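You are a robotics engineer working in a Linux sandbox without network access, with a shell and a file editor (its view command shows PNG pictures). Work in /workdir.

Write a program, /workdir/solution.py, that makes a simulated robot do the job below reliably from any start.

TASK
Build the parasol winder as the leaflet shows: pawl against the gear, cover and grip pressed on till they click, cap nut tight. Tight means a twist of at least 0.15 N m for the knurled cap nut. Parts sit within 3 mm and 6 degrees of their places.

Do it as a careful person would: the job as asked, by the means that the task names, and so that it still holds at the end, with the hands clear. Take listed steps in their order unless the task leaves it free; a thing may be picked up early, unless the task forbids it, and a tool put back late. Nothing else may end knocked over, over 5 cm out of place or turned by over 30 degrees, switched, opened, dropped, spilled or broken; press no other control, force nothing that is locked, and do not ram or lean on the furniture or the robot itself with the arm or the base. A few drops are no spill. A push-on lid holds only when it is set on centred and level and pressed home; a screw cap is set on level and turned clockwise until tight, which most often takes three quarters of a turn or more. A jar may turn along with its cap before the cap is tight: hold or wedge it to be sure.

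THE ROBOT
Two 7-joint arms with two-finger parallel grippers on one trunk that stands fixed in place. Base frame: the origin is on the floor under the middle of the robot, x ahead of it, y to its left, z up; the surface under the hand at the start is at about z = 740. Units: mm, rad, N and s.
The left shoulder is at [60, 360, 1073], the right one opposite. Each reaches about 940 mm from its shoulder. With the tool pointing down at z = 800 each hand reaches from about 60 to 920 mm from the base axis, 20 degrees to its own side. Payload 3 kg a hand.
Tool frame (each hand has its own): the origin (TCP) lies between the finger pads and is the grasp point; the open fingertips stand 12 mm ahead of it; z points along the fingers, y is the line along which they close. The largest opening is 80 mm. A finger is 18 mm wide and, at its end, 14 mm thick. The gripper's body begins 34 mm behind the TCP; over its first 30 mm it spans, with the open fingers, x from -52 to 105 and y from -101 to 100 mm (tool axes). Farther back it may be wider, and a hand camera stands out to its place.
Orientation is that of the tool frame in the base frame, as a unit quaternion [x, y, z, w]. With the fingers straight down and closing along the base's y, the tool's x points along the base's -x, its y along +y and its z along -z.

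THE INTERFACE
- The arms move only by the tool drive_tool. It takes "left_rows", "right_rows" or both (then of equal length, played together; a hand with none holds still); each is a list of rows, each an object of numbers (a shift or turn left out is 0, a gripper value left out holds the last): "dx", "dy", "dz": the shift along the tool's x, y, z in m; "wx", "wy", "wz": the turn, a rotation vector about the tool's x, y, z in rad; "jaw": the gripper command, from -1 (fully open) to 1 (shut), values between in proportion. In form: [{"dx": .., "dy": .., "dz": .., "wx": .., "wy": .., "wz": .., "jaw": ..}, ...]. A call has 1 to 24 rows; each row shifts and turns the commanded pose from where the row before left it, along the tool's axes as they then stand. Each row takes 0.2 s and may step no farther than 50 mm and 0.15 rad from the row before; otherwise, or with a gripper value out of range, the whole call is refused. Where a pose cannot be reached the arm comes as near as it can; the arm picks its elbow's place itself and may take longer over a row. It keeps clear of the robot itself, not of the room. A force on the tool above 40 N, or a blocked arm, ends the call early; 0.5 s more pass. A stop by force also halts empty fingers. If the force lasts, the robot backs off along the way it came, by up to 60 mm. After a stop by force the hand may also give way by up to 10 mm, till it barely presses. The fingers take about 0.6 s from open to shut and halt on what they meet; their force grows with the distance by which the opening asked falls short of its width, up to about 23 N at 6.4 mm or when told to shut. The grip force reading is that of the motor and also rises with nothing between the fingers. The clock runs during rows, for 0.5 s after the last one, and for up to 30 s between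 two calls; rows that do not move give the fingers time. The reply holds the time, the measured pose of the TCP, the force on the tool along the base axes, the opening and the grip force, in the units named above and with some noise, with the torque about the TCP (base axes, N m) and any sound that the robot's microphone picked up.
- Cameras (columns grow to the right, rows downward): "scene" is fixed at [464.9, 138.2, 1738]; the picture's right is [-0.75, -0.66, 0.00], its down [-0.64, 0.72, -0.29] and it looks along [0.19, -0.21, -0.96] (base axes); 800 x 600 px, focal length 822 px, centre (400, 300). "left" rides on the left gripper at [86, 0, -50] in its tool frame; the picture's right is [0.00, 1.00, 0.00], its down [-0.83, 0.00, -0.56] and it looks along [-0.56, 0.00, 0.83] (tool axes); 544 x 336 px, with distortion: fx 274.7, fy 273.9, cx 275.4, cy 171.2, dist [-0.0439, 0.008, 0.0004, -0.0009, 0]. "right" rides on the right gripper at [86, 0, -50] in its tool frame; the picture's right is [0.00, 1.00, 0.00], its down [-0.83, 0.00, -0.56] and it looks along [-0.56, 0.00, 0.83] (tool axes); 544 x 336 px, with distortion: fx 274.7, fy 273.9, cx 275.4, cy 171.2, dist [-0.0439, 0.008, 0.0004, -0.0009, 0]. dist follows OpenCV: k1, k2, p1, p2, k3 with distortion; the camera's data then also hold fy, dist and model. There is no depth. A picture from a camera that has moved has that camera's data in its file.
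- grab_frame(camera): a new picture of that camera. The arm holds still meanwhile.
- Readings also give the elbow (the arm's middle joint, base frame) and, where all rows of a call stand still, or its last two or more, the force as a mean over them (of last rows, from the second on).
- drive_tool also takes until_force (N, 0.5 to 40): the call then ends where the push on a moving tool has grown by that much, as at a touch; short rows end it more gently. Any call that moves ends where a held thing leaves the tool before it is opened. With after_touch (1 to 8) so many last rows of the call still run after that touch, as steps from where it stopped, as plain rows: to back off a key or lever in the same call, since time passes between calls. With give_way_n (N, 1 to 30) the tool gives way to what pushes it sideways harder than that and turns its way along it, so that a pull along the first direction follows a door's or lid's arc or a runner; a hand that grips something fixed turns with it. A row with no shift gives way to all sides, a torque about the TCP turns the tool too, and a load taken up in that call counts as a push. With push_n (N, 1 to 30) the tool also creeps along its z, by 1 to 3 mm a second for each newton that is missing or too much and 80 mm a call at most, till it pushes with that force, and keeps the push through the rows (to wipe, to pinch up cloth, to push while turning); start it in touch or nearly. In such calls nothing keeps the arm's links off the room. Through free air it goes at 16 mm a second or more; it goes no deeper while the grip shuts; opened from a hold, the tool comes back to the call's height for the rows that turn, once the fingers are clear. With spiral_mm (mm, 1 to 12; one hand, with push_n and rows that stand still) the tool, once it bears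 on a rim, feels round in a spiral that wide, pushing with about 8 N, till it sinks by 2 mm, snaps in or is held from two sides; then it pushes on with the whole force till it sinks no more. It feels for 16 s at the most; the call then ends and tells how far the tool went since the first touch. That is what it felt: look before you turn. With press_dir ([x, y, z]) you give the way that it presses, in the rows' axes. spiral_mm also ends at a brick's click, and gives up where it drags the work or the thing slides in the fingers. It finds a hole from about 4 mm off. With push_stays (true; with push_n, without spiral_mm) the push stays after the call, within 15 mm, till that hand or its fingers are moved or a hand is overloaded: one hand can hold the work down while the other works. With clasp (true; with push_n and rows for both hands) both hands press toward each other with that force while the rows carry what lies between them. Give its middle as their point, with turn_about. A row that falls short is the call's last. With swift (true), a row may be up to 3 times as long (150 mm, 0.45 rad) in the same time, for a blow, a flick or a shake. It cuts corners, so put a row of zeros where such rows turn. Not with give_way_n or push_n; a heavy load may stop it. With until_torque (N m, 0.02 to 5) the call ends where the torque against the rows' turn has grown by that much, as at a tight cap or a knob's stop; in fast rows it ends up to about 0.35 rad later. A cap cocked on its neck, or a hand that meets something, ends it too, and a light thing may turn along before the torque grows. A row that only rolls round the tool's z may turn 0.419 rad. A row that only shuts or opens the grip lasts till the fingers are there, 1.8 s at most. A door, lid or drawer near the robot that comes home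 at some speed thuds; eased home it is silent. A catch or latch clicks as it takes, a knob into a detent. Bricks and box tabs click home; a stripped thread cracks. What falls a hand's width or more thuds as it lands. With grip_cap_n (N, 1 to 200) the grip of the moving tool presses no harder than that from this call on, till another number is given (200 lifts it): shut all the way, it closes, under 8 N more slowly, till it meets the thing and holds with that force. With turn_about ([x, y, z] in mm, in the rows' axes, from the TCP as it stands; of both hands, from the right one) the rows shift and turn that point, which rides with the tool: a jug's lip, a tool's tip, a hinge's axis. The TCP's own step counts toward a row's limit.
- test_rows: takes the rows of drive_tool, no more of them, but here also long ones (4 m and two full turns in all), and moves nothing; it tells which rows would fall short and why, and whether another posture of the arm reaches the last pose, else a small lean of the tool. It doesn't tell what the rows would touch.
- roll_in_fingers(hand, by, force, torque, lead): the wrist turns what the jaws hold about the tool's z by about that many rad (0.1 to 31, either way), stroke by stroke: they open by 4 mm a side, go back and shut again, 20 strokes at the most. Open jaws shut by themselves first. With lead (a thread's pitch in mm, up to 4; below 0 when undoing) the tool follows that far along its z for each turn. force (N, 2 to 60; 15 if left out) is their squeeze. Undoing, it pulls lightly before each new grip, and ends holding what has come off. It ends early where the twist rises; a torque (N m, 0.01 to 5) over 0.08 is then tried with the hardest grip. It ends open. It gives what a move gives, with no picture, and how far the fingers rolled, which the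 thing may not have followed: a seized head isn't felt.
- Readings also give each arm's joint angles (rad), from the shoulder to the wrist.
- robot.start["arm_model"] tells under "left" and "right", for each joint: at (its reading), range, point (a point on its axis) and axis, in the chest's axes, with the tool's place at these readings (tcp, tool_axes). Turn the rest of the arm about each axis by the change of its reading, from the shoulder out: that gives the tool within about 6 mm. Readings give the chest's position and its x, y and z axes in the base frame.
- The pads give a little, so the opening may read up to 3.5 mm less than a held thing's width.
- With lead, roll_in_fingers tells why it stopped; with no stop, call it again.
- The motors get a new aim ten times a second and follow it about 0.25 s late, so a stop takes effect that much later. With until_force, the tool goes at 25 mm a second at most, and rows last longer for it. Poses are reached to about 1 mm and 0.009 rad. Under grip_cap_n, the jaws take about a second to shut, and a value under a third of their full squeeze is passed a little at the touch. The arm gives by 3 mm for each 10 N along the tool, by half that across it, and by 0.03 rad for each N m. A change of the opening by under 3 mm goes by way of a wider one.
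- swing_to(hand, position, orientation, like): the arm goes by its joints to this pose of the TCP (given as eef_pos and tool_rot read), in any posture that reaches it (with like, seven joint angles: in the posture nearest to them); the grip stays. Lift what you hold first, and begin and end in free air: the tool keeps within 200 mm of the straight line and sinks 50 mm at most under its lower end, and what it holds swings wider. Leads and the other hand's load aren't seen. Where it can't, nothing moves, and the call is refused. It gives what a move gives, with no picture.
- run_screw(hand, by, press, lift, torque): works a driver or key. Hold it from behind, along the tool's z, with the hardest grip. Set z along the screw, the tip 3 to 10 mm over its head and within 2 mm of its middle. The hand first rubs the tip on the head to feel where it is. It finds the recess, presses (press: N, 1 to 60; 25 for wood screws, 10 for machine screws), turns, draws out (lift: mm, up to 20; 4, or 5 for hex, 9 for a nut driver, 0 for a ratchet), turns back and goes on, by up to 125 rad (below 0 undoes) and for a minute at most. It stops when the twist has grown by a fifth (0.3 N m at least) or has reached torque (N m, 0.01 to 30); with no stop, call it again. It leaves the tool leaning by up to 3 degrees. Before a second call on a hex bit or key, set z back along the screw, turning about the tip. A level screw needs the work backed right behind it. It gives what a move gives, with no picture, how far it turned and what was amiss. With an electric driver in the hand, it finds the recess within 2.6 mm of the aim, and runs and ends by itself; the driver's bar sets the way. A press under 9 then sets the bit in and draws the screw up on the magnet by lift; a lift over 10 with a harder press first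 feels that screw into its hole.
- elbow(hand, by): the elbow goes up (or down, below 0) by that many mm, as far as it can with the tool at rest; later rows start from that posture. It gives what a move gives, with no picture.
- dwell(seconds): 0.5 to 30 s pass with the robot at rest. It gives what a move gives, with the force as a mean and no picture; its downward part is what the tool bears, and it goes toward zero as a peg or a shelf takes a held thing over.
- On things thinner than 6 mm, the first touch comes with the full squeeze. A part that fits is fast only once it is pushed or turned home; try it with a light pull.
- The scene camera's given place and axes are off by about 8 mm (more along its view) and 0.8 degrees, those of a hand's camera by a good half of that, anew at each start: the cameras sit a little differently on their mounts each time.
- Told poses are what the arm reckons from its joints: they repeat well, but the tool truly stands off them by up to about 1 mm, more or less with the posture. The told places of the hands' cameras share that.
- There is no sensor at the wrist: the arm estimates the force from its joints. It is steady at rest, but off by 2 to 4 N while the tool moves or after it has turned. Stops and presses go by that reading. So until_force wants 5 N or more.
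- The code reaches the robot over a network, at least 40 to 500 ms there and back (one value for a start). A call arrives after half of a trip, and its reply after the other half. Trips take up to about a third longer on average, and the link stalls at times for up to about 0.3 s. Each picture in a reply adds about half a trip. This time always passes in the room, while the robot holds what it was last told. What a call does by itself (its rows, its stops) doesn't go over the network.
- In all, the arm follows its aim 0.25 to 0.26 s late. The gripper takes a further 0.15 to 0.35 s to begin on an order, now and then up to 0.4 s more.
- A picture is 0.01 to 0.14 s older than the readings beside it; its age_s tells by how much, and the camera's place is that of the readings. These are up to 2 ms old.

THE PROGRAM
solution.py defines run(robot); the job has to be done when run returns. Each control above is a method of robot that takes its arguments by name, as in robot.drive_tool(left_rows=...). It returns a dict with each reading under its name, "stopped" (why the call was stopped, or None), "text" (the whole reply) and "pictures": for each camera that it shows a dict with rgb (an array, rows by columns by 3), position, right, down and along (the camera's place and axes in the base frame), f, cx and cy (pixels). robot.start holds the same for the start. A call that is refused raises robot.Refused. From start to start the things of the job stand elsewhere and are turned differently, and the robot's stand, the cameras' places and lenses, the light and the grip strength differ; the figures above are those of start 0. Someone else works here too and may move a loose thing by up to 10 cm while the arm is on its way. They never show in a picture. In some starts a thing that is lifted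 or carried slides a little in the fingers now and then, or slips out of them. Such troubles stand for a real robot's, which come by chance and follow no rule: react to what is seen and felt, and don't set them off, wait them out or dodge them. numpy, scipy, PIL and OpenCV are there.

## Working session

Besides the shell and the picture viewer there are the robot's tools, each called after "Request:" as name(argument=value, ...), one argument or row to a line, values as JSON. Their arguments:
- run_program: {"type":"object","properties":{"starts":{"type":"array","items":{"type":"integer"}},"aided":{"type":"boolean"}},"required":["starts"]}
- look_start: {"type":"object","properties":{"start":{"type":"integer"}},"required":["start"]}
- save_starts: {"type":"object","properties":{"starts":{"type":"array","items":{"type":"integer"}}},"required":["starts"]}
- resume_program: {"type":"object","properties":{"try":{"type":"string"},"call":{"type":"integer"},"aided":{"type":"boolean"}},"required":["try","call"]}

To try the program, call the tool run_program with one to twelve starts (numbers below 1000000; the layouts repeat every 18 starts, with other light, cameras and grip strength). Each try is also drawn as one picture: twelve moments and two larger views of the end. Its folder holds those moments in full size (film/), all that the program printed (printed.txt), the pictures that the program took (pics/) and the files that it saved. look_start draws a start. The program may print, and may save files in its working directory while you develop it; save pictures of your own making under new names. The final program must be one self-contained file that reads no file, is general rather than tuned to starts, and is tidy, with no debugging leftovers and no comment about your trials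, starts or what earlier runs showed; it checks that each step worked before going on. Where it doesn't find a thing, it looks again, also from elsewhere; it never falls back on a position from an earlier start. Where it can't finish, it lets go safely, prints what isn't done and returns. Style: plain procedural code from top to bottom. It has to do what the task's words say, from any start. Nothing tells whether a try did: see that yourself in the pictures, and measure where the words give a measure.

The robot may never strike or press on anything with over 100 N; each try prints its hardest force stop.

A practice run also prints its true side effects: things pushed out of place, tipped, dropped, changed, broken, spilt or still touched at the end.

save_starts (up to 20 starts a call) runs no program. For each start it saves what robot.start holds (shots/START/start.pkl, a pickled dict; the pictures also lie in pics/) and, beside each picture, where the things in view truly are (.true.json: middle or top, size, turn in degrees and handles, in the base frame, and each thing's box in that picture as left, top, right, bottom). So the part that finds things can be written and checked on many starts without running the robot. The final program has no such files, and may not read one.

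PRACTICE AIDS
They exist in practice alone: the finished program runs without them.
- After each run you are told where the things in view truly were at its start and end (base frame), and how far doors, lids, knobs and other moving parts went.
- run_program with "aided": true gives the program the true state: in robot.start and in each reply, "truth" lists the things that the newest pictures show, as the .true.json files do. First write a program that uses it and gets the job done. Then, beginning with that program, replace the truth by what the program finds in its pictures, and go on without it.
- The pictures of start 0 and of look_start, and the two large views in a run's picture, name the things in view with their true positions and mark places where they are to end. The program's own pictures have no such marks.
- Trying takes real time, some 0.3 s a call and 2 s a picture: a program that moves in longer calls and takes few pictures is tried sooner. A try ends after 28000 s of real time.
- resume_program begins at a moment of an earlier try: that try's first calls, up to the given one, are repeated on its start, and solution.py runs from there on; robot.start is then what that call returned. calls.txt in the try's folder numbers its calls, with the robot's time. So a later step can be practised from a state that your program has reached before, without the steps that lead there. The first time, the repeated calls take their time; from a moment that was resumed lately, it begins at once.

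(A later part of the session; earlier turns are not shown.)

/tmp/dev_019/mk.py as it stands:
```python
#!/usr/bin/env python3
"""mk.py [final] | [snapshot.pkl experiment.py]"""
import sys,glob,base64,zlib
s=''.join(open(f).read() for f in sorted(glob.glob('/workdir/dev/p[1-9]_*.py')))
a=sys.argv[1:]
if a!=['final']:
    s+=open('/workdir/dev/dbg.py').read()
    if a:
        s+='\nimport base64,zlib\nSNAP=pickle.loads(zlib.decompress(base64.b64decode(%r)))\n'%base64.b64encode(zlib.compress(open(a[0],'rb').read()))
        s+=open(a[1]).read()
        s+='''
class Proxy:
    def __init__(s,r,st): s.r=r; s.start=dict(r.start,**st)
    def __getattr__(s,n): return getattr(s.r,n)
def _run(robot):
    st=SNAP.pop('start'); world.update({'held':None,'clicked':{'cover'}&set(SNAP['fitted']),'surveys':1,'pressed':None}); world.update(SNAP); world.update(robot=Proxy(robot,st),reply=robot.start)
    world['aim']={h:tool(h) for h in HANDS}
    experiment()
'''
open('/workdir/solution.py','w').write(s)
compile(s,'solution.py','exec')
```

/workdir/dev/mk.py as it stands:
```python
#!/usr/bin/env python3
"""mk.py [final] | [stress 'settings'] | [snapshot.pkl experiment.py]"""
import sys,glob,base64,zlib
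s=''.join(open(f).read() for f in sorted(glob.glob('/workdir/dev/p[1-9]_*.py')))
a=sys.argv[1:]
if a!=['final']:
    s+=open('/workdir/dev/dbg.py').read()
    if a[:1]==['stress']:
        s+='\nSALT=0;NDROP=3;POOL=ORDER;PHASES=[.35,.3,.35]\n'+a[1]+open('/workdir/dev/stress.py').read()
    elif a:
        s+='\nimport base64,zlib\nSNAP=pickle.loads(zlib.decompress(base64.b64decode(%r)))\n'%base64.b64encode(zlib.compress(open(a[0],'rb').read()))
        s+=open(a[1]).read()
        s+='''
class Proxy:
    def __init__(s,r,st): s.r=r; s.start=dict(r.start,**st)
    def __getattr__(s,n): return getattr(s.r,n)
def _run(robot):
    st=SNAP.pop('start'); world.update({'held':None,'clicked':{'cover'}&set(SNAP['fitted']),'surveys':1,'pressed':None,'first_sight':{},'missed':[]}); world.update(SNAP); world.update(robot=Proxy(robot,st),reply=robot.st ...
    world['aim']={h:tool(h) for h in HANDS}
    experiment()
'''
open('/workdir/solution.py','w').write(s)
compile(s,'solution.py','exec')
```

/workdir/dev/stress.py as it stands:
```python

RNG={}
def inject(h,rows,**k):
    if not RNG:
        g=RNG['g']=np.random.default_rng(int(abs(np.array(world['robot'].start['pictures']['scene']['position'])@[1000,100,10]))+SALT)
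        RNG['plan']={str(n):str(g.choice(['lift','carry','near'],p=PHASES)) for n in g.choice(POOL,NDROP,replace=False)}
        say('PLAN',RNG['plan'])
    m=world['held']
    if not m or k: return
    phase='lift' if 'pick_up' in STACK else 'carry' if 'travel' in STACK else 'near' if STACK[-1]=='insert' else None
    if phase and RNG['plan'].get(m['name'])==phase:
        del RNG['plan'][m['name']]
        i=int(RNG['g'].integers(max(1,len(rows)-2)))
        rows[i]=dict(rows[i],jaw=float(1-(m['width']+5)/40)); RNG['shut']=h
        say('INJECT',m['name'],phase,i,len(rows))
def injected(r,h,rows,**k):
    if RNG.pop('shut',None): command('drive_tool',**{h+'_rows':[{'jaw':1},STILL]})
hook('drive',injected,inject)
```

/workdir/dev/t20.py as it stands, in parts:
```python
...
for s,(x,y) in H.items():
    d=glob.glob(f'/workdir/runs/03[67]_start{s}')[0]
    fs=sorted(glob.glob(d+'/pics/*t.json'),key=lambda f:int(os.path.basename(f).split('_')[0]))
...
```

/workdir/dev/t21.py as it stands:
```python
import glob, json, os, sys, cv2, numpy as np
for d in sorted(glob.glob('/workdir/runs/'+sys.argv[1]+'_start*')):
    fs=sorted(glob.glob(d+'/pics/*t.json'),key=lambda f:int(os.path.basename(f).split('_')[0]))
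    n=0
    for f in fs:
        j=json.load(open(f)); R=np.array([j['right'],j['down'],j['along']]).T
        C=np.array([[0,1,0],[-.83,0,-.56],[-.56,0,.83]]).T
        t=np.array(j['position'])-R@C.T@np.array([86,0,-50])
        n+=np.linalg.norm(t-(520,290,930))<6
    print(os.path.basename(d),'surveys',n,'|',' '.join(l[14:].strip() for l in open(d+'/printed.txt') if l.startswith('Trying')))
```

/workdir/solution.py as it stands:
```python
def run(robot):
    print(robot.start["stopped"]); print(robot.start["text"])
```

```bash
cd /workdir && python3 dev/mk.py final && md5sum solution.py && cat dev/dbg.py | head -70; for d in runs/02[0-9]_* runs/03[0-5]_* runs/01[0-9]_*; do grep -a "tighten\|brace" $d/printed.txt | grep -a "held thing" | cut -c1-170 | sed "s|^|$(basename $d) |"; done | head -50
```

```text
efb35e050b2a46618ab61d60441854cd  solution.py


import pickle,time,traceback
NAMES={'bush':'small white bush','spindle':'winder spindle','spool':'cord spool','gear':'brass ratchet gear','pawl':'red pawl','spacer':'spacer sleeve','cover':'beige winder cover','crank':'crank arm','nut':'knurled cap nut','grip':'grey crank grip'}
SH=[]; JL=[]; STACK=[]; world['T']={}; world['n']=0; world['part']=None
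np.set_printoptions(precision=2,suppress=True,linewidth=300)
def L(P):
    P=inv(world['poses']['housing'])@P
    return f'{P[:3,3].round(1)} yaw {np.degrees(yaw_of(P)):.1f} lean {np.degrees(np.arcsin(P[:2,2].clip(-1,1))).round(1)}'
def D(P): return f'{P[:3,3].round(1)} {np.degrees(turn_of(P)).round(1)}'
def tr(n):
    t=world['T'].get(NAMES.get(n)); c=world['T'].get('winder housing')
    if not t or not c: return ''
    c=c['centre']
    return f"<{n} {-(t['centre'][1]-c[1]):.0f},{t['centre'][0]-c[0]:.0f} z{t['foot_top_z'][0]-751:.0f} y{(t['yaw']+90)%360:.0f} t{t.get('tilt')}>"
def say(*a): print(' '.join(' '.join(str(x) for x in a).split()),flush=True)
def flush():
    while SH:
        with open('shots.pkl','ab') as f: pickle.dump(SH.pop(),f)
def hook(name,after=None,before=None):
    f=globals().get(name)
    if f is None: return
    def g(*a,**k):
        if before: before(*a,**k)
        STACK.append(name)
        try: r=f(*a,**k)
        finally: STACK.pop()
        if after: after(r,*a,**k)
        return r
    g.__name__=name; globals()[name]=g
def on_command(r,name,**k):
    world['n']+=1
    if 'left_elbow' in r: JL.append((world['n'],name,'/'.join(STACK),{h:(tool(h),reading(h,'elbow'),reading(h,'joint angles'),reading(h,'ft_force'),reading(h,'moment'),float(reading(h,'gripper_width'))) for h in HANDS},r['time_s']))
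    for t in r.get('truth') or []:
        o=world['T'].get(t['name'])
        if o and t['name']!=NAMES.get(world['part']) and norm(np.subtract(o['centre'],t['centre']))>4: say('!! MOVED',t['name'],o['centre'],t['centre'],t.get('tilt'),'call',world['n'],STACK)
        world['T'][t['name']]=t
    if name=='grab_frame':
        h=k['camera']; p=dict(r['pictures'][h]); p.update(tag='/'.join(STACK),part=world['part'],hand=h,n=world['n'],truth=r.get('truth'),w=float(reading(h,'gripper_width')),mount=world['mount'][h],poses=dict(world['poses'])); flush(); SH.append(p); return
    h='left' if 'left_rows' in k or k.get('hand')=='left' else 'right'
    x=[l[:110] for l in r['text'].split('\n') if l and not l.startswith(('stops so far','hardest press','left_','right_','chest','time_s','left joints','right joints'))]
    if x or 'push_n' in k or name=='roll_in_fingers':
        say('  #',world['n'],[s for s in STACK if s!='drive'][-2:],h[0],carry(inv(world['poses'].get('housing',np.eye(4))),tool(h)[:3,3]).round(1),'F',reading(h,'ft_force'),'w',reading(h,'gripper_width'),x, *(('Fr',reading('right','ft_force'),'M',reading('left','moment')) if name=='roll_in_fingers' else ()))
hook('command',on_command)
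def on_part(n,*a): world['part']=n
def snapshot(n):
    say('==',n,'call',world['n'],'t',world['reply']['time_s'])
    pickle.dump({k:v for k,v in world.items() if k not in('robot','reply','first_sight')}|{'start':{k:v for k,v in world['robot'].start.items() if k in('arm_model','chest position','chest axes')}},open(f"w{world['n']}.pkl",'wb'))
hook('fit',before=snapshot)
for n in ('turn_into_place','tighten','line_up'): hook(n,before=lambda *a,n=n:snapshot(n))
hook('calibrate',lambda r,*a:say('calib',r[1][:3,3],round(np.degrees(yaw_of(r[1])),2),round(r[2],2)))
hook('find_leaflet',lambda r,*a:say('leaflet',r is not None and L(r)))
hook('detect',lambda r,v,n,*a:say('detect',n,r and L(r[0][1]@shift(*SHAPES[n]['middle'])),world.pop('sc',''),tr(n)))
hook('search',lambda r,v,n,*a:world.setdefault('sc',[]).append(float(round(r[0],2))) if 'detect' in STACK else say(' search',n,len(v),round(r[0],2),L(r[1]@shift(*SHAPES[n]['middle'])),tr(n)))
hook('tip_over',lambda r,n:say(' tip_over',n,r),on_part)
hook('agreement',lambda r,*a:world.update(ag=round(r,2)))
hook('take_hold',lambda r,m,*a:say(' grasped',D(inv(world['poses'][m['name']]@m['grasp'])@tool(m['hand'])),'w',reading(m['hand'],'gripper_width'),'ag',world['ag']),lambda m,*a:(on_part(m['name']),say(' pick',m['name'],m['hand'],('aside t%.1f z%.0f'%(tilt_of(m['goal']),carry(m['goal'],SHAPES[m['name']]['corners'])[:,2].min()-ground(m['goal'][:3,3]))) if m['aside'] else 'fit','z',m['grasp'][2,3].round(),'pitch',tilt_of(m['grasp']@DOWN).round(2),'yaws',*[np.degrees(wrist_yaw(m['hand'],p@m['grasp'])).round() for p in(world['poses'][m['name']],m['goal'])],'open',round(m['opening']-m['width']))))
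hook('pose_in_hand',lambda r,v,n,h:(SH[-1].update(held=h),say(' inhand',(r@shift(*SHAPES[n]['middle'])-h@shift(*SHAPES[n]['middle']))[:3,3].round(1),np.degrees(turn_of(r@inv(h))).round(1),'ag',round(agreement([v],SHAPES[n],v['tool']@r),2),L(v['tool']@r@shift(*SHAPES[n]['middle'][:2])),tr(n))))
hook('pose_on_winder',lambda r,v,n,s:world.update(pw=(round(r[0],2),len(v),L(r[1]))))
hook('inspect',lambda r,h,n,*a:say(' CHECK',n,round(r,1),*world['pw'],tr(n),*((L(world['poses']['spindle']@shift(z=74)),tr('spindle')) if 'spindle' in world['fitted'] and n not in('nut','grip') else ()),tr('gear') if n=='pawl' else ''))
for n in 'insert press put_down let_go swivel brace_crank locate survey find_winder rise travel swing clear_hands pick_up'.split(): hook(n)
def on_drive(r,h,rows,**k):
    if STACK[-2:-1]==['tighten'] or STACK[-1:]==['tighten']:
        y=carry(inv(world['housing']['right']),tool('right')[:3,3])[1]
        if 'wz' in rows[0] and 'dx' not in rows[0]: world['tw'].append(float(round(world['y0']-y,1)))
        elif rows[0].get('jaw')==1: world['y0']=y; world.setdefault('tw',[])
hook('drive',on_drive)
hook('rise',before=lambda h:world.get('tw') and say(' twists',len(world['tw']),*world.pop('tw')))
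STEPS=tuple((globals()[s.__name__],n) for s,n in STEPS)
_run=run
021_start5 # 999 ['tighten'] l [-398.7 -269.5 248.4] F [ 1.7 -0.6 0.4] w 37.8 ['stopped in row 1 (right hand): the held thing left the tool; the commanded pose is now the measured o
035_start46 # 723 ['tighten'] l [-349.4 -218.5 247.7] F [ 1.1 -4.9 2. ] w 38.1 ['stopped in row 1 (right hand): the held thing left the tool; the commanded pose is now the measured o
019_start35 # 690 ['tighten'] l [-447.3 -224.9 248.2] F [ 0.8 3.8 -2.7] w 38.2 ['stopped in row 1 (right hand): the held thing left the tool; the commanded pose is now the measured o
```

Request:
run_program(
  starts=[72,73,74,75,76,77,78,79],
)

```text
start 72: the program ran to its end; ended at 2009 s after 1314 calls; force stops 0; side effects: none; picture: runs/042_start72/film.png
truly, at the start (base frame, mm): small white bush middle [522.0, 17.0, 750.0], turned -124.0 degrees; winder spindle middle [754.0, -345.0, 782.0], turned 22.0 degrees; cord spool middle [550.0, -54.0, 749.0], turned 117.0 degrees; brass ratchet gear middle [576.0, -304.0, 755.0], turned 22.0 degrees; spacer sleeve middle [697.0, 213.0, 758.0], turned -107.0 degrees; crank arm middle [804.0, -138.0, 765.0], turned 131.0 degrees; red pawl middle [680.0, -272.0, 755.0], turned 49.0 degrees; beige winder cover middle [802.0, 223.0, 772.0], turned -105.0 degrees; knurled cap nut middle [722.0, -191.0, 759.0], turned -134.0 degrees; grey crank grip middle [758.0, -280.0, 770.0], turned -2.0 degrees; winder housing middle [660.0, -30.0, 798.0], turned -90.0 degrees; winder job board middle [695.0, -30.0, 755.0], turned -90.0 degrees
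truly, at the end (base frame, mm): spacer sleeve middle [661.0, -12.0, 851.0], turned -178.0 degrees; crank arm middle [660.0, -40.0, 871.0], turned -92.0 degrees; beige winder cover middle [660.0, -30.0, 829.0], turned -90.0 degrees; knurled cap nut middle [661.0, -12.0, 882.0], turned 116.0 degrees; grey crank grip middle [659.0, -72.0, 886.0], turned -69.0 degrees
Trying again: the pawl slipped in or from the fingers.
Trying again: the pawl was not grasped.
Trying again: the pawl is not where it was seen.
Trying again: the grip did not come up.
The winder is built.

start 73: the program ran to its end; ended at 1708 s after 922 calls; force stops 0; side effects: none; picture: runs/042_start73/film.png
truly, at the start (base frame, mm): small white bush middle [546.0, 207.0, 760.0], turned -45.0 degrees; winder spindle middle [757.0, -5.0, 793.0], turned -45.0 degrees; cord spool middle [467.0, 104.0, 749.0], turned -20.0 degrees; brass ratchet gear middle [521.0, -266.0, 755.0], turned -52.0 degrees; spacer sleeve middle [619.0, 290.0, 747.0], turned 151.0 degrees; crank arm middle [575.0, -366.0, 760.0], turned -95.0 degrees; red pawl middle [707.0, -261.0, 755.0], turned -29.0 degrees; beige winder cover middle [728.0, 138.0, 772.0], turned 165.0 degrees; knurled cap nut middle [613.0, -208.0, 759.0], turned -35.0 degrees; grey crank grip middle [766.0, -242.0, 770.0], turned 36.0 degrees; winder housing middle [610.0, -30.0, 798.0], turned -90.0 degrees; winder job board middle [645.0, -30.0, 755.0], turned -90.0 degrees
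truly, at the end (base frame, mm): spacer sleeve middle [611.0, -12.0, 851.0], turned 123.0 degrees; crank arm middle [611.0, -41.0, 871.0], turned -91.0 degrees; beige winder cover middle [610.0, -30.0, 829.0], turned -90.0 degrees; knurled cap nut middle [611.0, -13.0, 882.0], turned 171.0 degrees; grey crank grip middle [610.0, -73.0, 886.0], turned -15.0 degrees
The winder is built.

start 74: the program ran to its end; ended at 1815 s after 996 calls; force stops 0; side effects: none; picture: runs/042_start74/film.png
truly, at the start (base frame, mm): small white bush middle [713.0, 289.0, 749.0], turned -120.0 degrees; winder spindle middle [841.0, 31.0, 793.0], turned 101.0 degrees; cord spool middle [725.0, 211.0, 760.0], turned 124.0 degrees; brass ratchet gear middle [665.0, -275.0, 755.0], turned 90.0 degrees; spacer sleeve middle [610.0, -47.0, 751.0], turned 93.0 degrees; crank arm middle [840.0, -32.0, 765.0], turned -38.0 degrees; red pawl middle [798.0, -243.0, 755.0], turned -55.0 degrees; beige winder cover middle [851.0, 191.0, 772.0], turned -80.0 degrees; knurled cap nut middle [717.0, -219.0, 759.0], turned -150.0 degrees; grey crank grip middle [836.0, -309.0, 770.0], turned 178.0 degrees; winder housing middle [710.0, -30.0, 798.0], turned -90.0 degrees; winder job board middle [745.0, -30.0, 755.0], turned -90.0 degrees
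truly, at the end (base frame, mm): spacer sleeve middle [711.0, -11.0, 851.0], turned 36.0 degrees; crank arm middle [710.0, -40.0, 871.0], turned -91.0 degrees; beige winder cover middle [710.0, -30.0, 829.0], turned -90.0 degrees; knurled cap nut middle [710.0, -12.0, 882.0], turned 29.0 degrees; grey crank grip middle [709.0, -72.0, 886.0], turned 115.0 degrees
The winder is built.

start 75: the program ran to its end; ended at 1434 s after 890 calls; force stops 0; side effects: none; picture: runs/042_start75/film.png
truly, at the start (base frame, mm): small white bush middle [508.0, 121.0, 749.0], turned 46.0 degrees; winder spindle middle [619.0, -249.0, 793.0], turned 84.0 degrees; cord spool middle [512.0, -1.0, 757.0], turned -58.0 degrees; brass ratchet gear middle [530.0, -176.0, 755.0], turned -152.0 degrees; spacer sleeve middle [530.0, 172.0, 758.0], turned 16.0 degrees; crank arm middle [712.0, -38.0, 765.0], turned -118.0 degrees; red pawl middle [655.0, -196.0, 755.0], turned 70.0 degrees; beige winder cover middle [739.0, 246.0, 772.0], turned 62.0 degrees; knurled cap nut middle [622.0, -129.0, 759.0], turned -170.0 degrees; grey crank grip middle [684.0, -263.0, 770.0], turned 110.0 degrees; winder housing middle [610.0, 20.0, 798.0], turned -90.0 degrees; winder job board middle [645.0, 20.0, 755.0], turned -90.0 degrees
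truly, at the end (base frame, mm): spacer sleeve middle [611.0, 38.0, 851.0], turned -86.0 degrees; crank arm middle [610.0, 10.0, 872.0], turned -91.0 degrees; beige winder cover middle [610.0, 20.0, 829.0], turned -90.0 degrees; knurled cap nut middle [611.0, 38.0, 882.0], turned 89.0 degrees; grey crank grip middle [609.0, -22.0, 886.0], turned 46.0 degrees
The winder is built.

start 76: the program ran to its end; ended at 1752 s after 1016 calls; force stops 0; side effects: none; picture: runs/042_start76/film.png
truly, at the start (base frame, mm): small white bush middle [722.0, 236.0, 760.0], turned -96.0 degrees; winder spindle middle [501.0, 192.0, 782.0], turned 86.0 degrees; cord spool middle [490.0, 355.0, 749.0], turned -157.0 degrees; brass ratchet gear middle [508.0, -162.0, 751.0], turned -120.0 degrees; spacer sleeve middle [735.0, 278.0, 758.0], turned 172.0 degrees; crank arm middle [625.0, -244.0, 754.0], turned 179.0 degrees; red pawl middle [619.0, -139.0, 755.0], turned -75.0 degrees; beige winder cover middle [710.0, 154.0, 772.0], turned 89.0 degrees; knurled cap nut middle [609.0, -81.0, 759.0], turned 84.0 degrees; grey crank grip middle [753.0, -144.0, 770.0], turned -44.0 degrees; winder housing middle [610.0, 70.0, 798.0], turned -90.0 degrees; winder job board middle [645.0, 70.0, 755.0], turned -90.0 degrees
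truly, at the end (base frame, mm): spacer sleeve middle [611.0, 89.0, 851.0], turned 137.0 degrees; crank arm middle [610.0, 60.0, 872.0], turned -90.0 degrees; beige winder cover middle [610.0, 70.0, 829.0], turned -90.0 degrees; knurled cap nut middle [610.0, 89.0, 882.0], turned 120.0 degrees; grey crank grip middle [610.0, 29.0, 887.0], turned -32.0 degrees; winder housing middle [610.0, 70.0, 798.0], turned -90.0 degrees
Trying again: the nut slipped in or from the fingers.
The winder is built.

start 77: the program ran to its end; ended at 1690 s after 1048 calls; force stops 0; side effects: none; picture: runs/042_start77/film.png
truly, at the start (base frame, mm): small white bush middle [776.0, -103.0, 760.0], turned 128.0 degrees; winder spindle middle [553.0, -254.0, 782.0], turned 166.0 degrees; cord spool middle [636.0, 279.0, 757.0], turned -96.0 degrees; brass ratchet gear middle [457.0, -176.0, 744.0], turned -173.0 degrees; spacer sleeve middle [830.0, -127.0, 752.0], turned -91.0 degrees; crank arm middle [802.0, -199.0, 765.0], turned 157.0 degrees; red pawl middle [675.0, -252.0, 755.0], turned -161.0 degrees; beige winder cover middle [786.0, 182.0, 772.0], turned 94.0 degrees; knurled cap nut middle [680.0, -165.0, 759.0], turned -143.0 degrees; grey crank grip middle [737.0, -286.0, 770.0], turned -155.0 degrees; winder housing middle [660.0, -30.0, 798.0], turned -90.0 degrees; winder job board middle [695.0, -30.0, 755.0], turned -90.0 degrees
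truly, at the end (base frame, mm): spacer sleeve middle [660.0, -11.0, 851.0], turned -59.0 degrees; crank arm middle [660.0, -40.0, 872.0], turned -92.0 degrees; beige winder cover middle [660.0, -30.0, 829.0], turned -90.0 degrees; knurled cap nut middle [661.0, -11.0, 882.0], turned 148.0 degrees; grey crank grip middle [659.0, -72.0, 886.0], turned 155.0 degrees
The winder is built.

start 78: the program ran to its end; ended at 2361 s after 1242 calls; force stops 0; side effects: none; picture: runs/042_start78/film.png
truly, at the start (base frame, mm): small white bush middle [526.0, 287.0, 760.0], turned 174.0 degrees; winder spindle middle [757.0, 3.0, 793.0], turned -30.0 degrees; cord spool middle [509.0, 104.0, 756.0], turned -34.0 degrees; brass ratchet gear middle [529.0, -243.0, 755.0], turned -32.0 degrees; spacer sleeve middle [696.0, 125.0, 758.0], turned -142.0 degrees; crank arm middle [706.0, -293.0, 761.0], turned -19.0 degrees; red pawl middle [642.0, -248.0, 755.0], turned 92.0 degrees; beige winder cover middle [673.0, 274.0, 772.0], turned -17.0 degrees; knurled cap nut middle [613.0, -142.0, 759.0], turned -134.0 degrees; grey crank grip middle [765.0, -210.0, 770.0], turned -19.0 degrees; winder housing middle [610.0, 20.0, 798.0], turned -90.0 degrees; winder leaflet middle [908.0, -92.0, 873.0], turned -87.0 degrees; winder job board middle [645.0, 20.0, 755.0], turned -90.0 degrees
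truly, at the end (base frame, mm): brass ratchet gear middle [610.0, 38.0, 840.0], turned -39.0 degrees; spacer sleeve middle [610.0, 38.0, 851.0], turned -49.0 degrees; crank arm middle [609.0, 9.0, 871.0], turned -91.0 degrees; beige winder cover middle [609.0, 20.0, 829.0], turned -90.0 degrees; knurled cap nut middle [610.0, 37.0, 882.0], turned 84.0 degrees; grey crank grip middle [609.0, -23.0, 886.0], turned -36.0 degrees
Trying again: the pawl has moved.
Trying again: the pawl is not where it was seen.
The winder is built.

start 79: the program ran to its end; ended at 2625 s after 1526 calls; force stops 0; side effects: none; picture: runs/042_start79/film.png
truly, at the start (base frame, mm): small white bush middle [686.0, 346.0, 749.0], turned 180.0 degrees; winder spindle middle [653.0, -324.0, 782.0], turned 86.0 degrees; cord spool middle [689.0, 293.0, 760.0], turned 122.0 degrees; brass ratchet gear middle [426.0, -156.0, 744.0], turned 108.0 degrees; spacer sleeve middle [774.0, -35.0, 758.0], turned -59.0 degrees; crank arm middle [768.0, 61.0, 765.0], turned -71.0 degrees; red pawl middle [696.0, -192.0, 755.0], turned 51.0 degrees; beige winder cover middle [791.0, 197.0, 772.0], turned 101.0 degrees; knurled cap nut middle [733.0, -137.0, 759.0], turned -28.0 degrees; grey crank grip middle [748.0, -203.0, 770.0], turned 140.0 degrees; winder housing middle [660.0, 20.0, 798.0], turned -90.0 degrees; winder job board middle [695.0, 20.0, 755.0], turned -90.0 degrees
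truly, at the end (base frame, mm): spacer sleeve middle [661.0, 39.0, 851.0], turned -129.0 degrees; crank arm middle [660.0, 10.0, 872.0], turned -92.0 degrees; beige winder cover middle [660.0, 20.0, 829.0], turned -90.0 degrees; knurled cap nut middle [660.0, 39.0, 882.0], turned 178.0 degrees; grey crank grip middle [659.0, -21.0, 887.0], turned 90.0 degrees
Trying again: the spool is not where it was seen.
Trying again: the spacer slipped in or from the fingers.
Trying again: the spacer slipped in or from the fingers.
Trying again: the cover did not come up.
Trying again: the crank slipped in or from the fingers.
The winder is built.
```

```bash
cd /workdir && export OMP_NUM_THREADS=1 OPENBLAS_NUM_THREADS=1 && sed -e 's/^H=.*/H={64:(610,20),65:(610,70),66:(610,-30),67:(610,20),68:(610,20),69:(610,-30),70:(610,-30),71:(610,-80),72:(660,-30),73:(610,-30),74:(710,-30),75:(610,20),76:(610,70),77:(660,-30),78:(610,20),79:(660,20)}/' -e "s|03\[67\]_start{s}|{\"038\" if s<72 else \"042\"}_start{s}|" -e 's/(0,4,8)/(0,4,8,12)/' dev/t20.py > dev/t23.py && python3 dev/t23.py && python3 dev/t21.py 042 && md5sum solution.py runs/042_start79/solution.py && for k in "slipped" "did not come up" "not grasped" "not where it was seen\|has moved" "did not get where"; do echo "$k: $(cat runs/03[678]_*/printed.txt runs/042_*/printed.txt | grep -c "$k") messages in $(grep -l "$k" runs/03[678]_*/printed.txt runs/042_*/printed.txt | wc -l) tries"; done
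```

```text
042_start72 surveys 4 | the pawl slipped in or from the fingers. the pawl was not grasped. the pawl is not where it was seen. the grip did not come up.
042_start73 surveys 1 | 
042_start74 surveys 2 | 
042_start75 surveys 1 | 
042_start76 surveys 2 | the nut slipped in or from the fingers.
042_start77 surveys 2 | 
042_start78 surveys 2 | the pawl has moved. the pawl is not where it was seen.
042_start79 surveys 6 | the spool is not where it was seen. the spacer slipped in or from the fingers. the spacer slipped in or from the fingers. the cover did not come up. the crank slipped in or from the fingers.
efb35e050b2a46618ab61d60441854cd  solution.py
efb35e050b2a46618ab61d60441854cd  runs/042_start79/solution.py
slipped: 21 messages in 11 tries
did not come up: 3 messages in 3 tries
not grasped: 1 messages in 1 tries
not where it was seen\|has moved: 9 messages in 8 tries
did not get where: 2 messages in 2 tries
```

View /workdir/dev/chk_pawl.png

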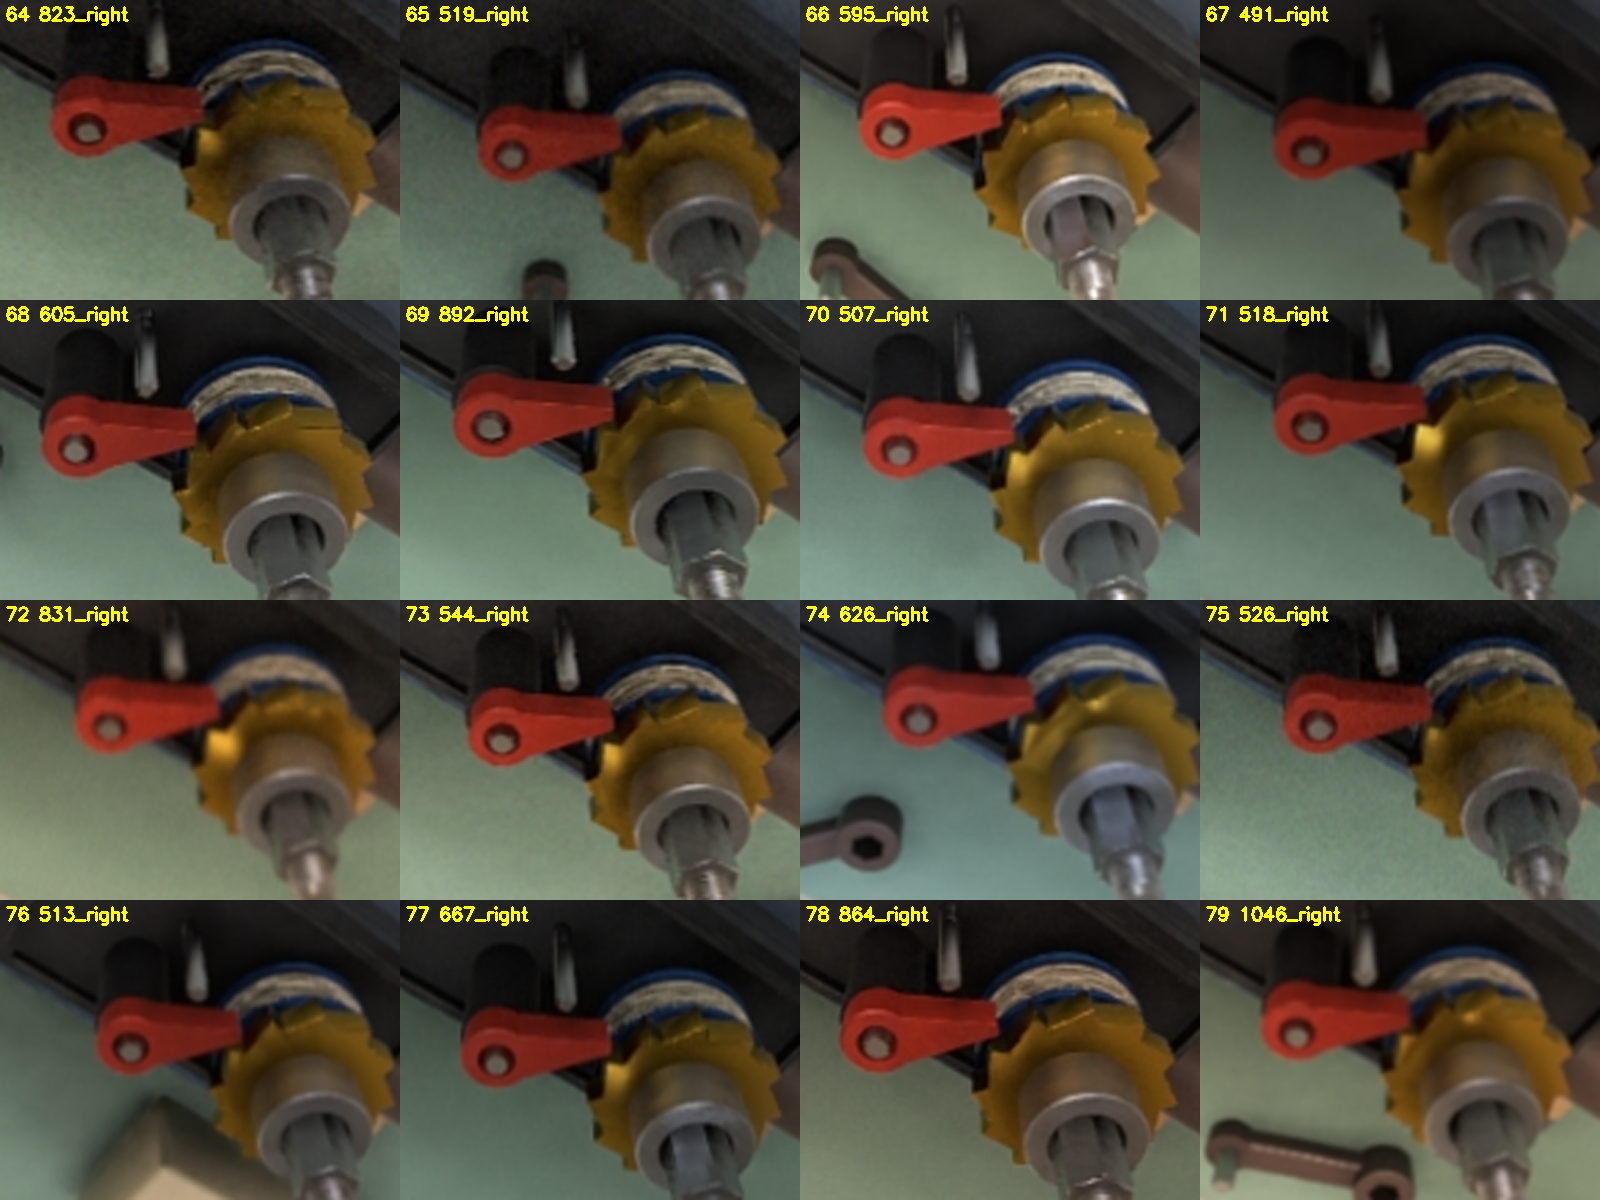

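View /workdir/dev/chk_end.png

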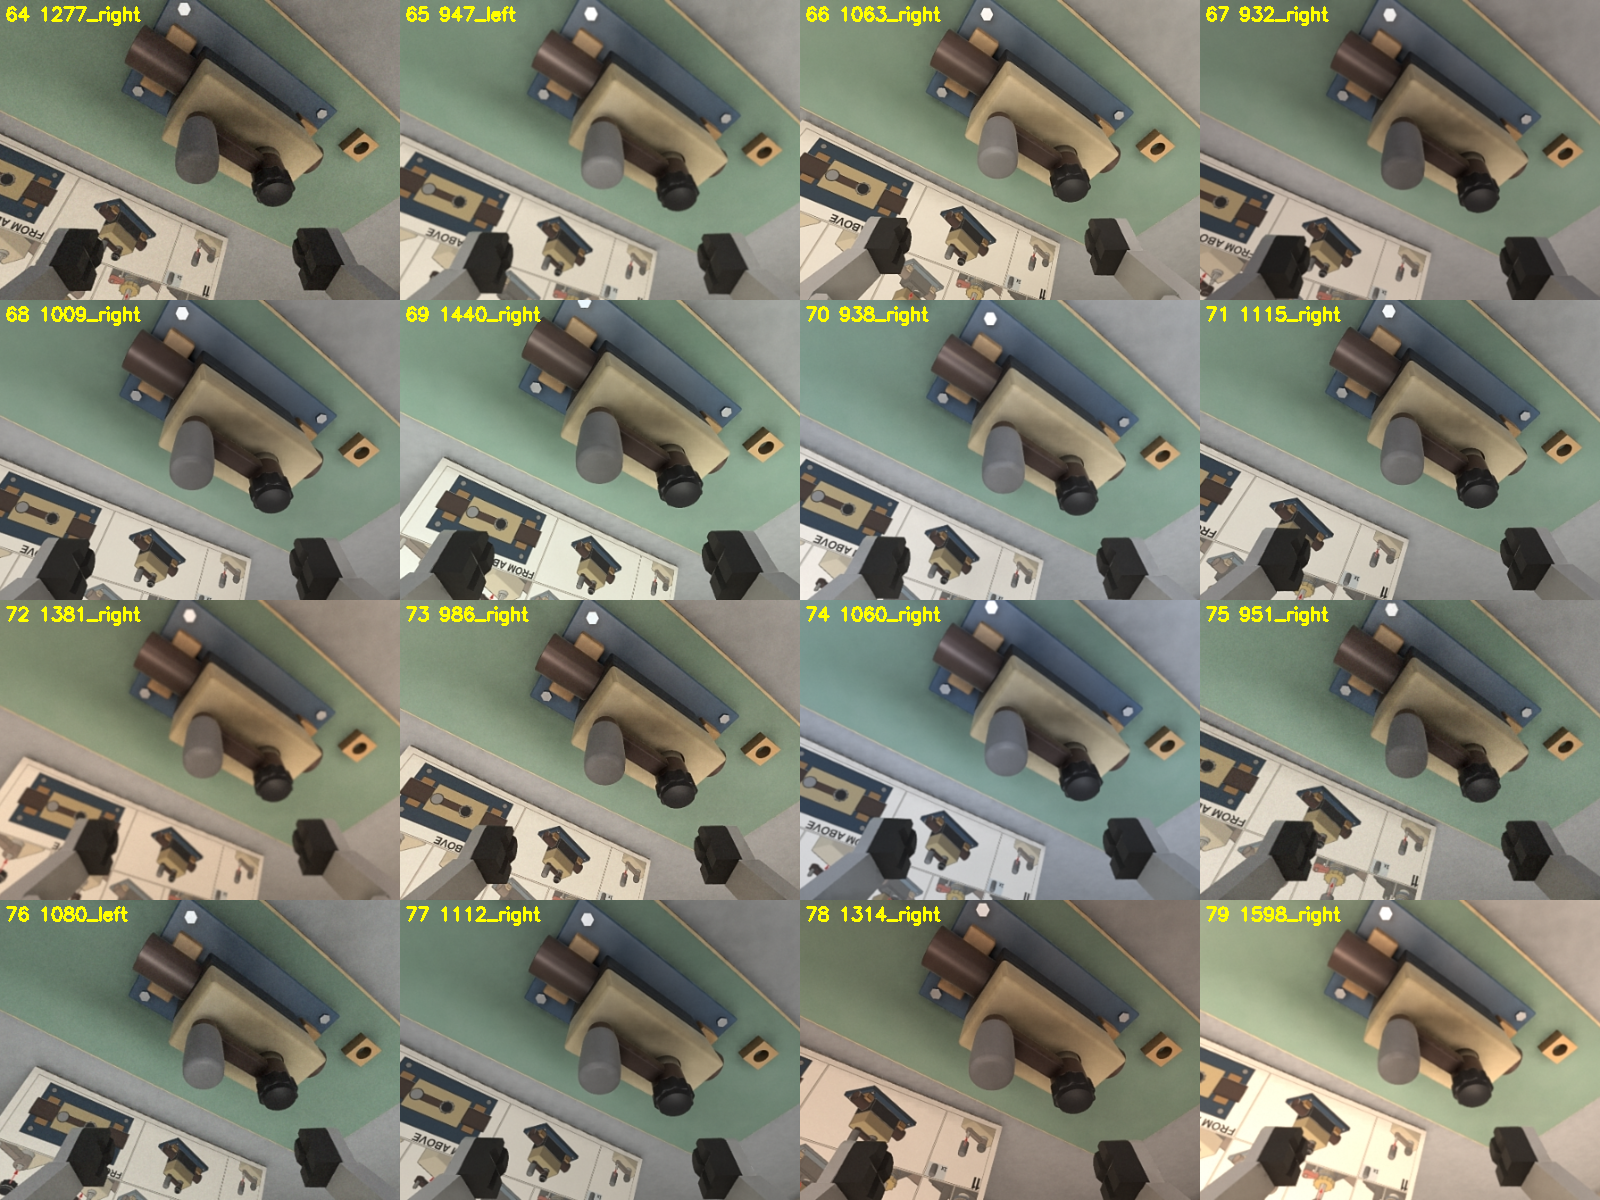

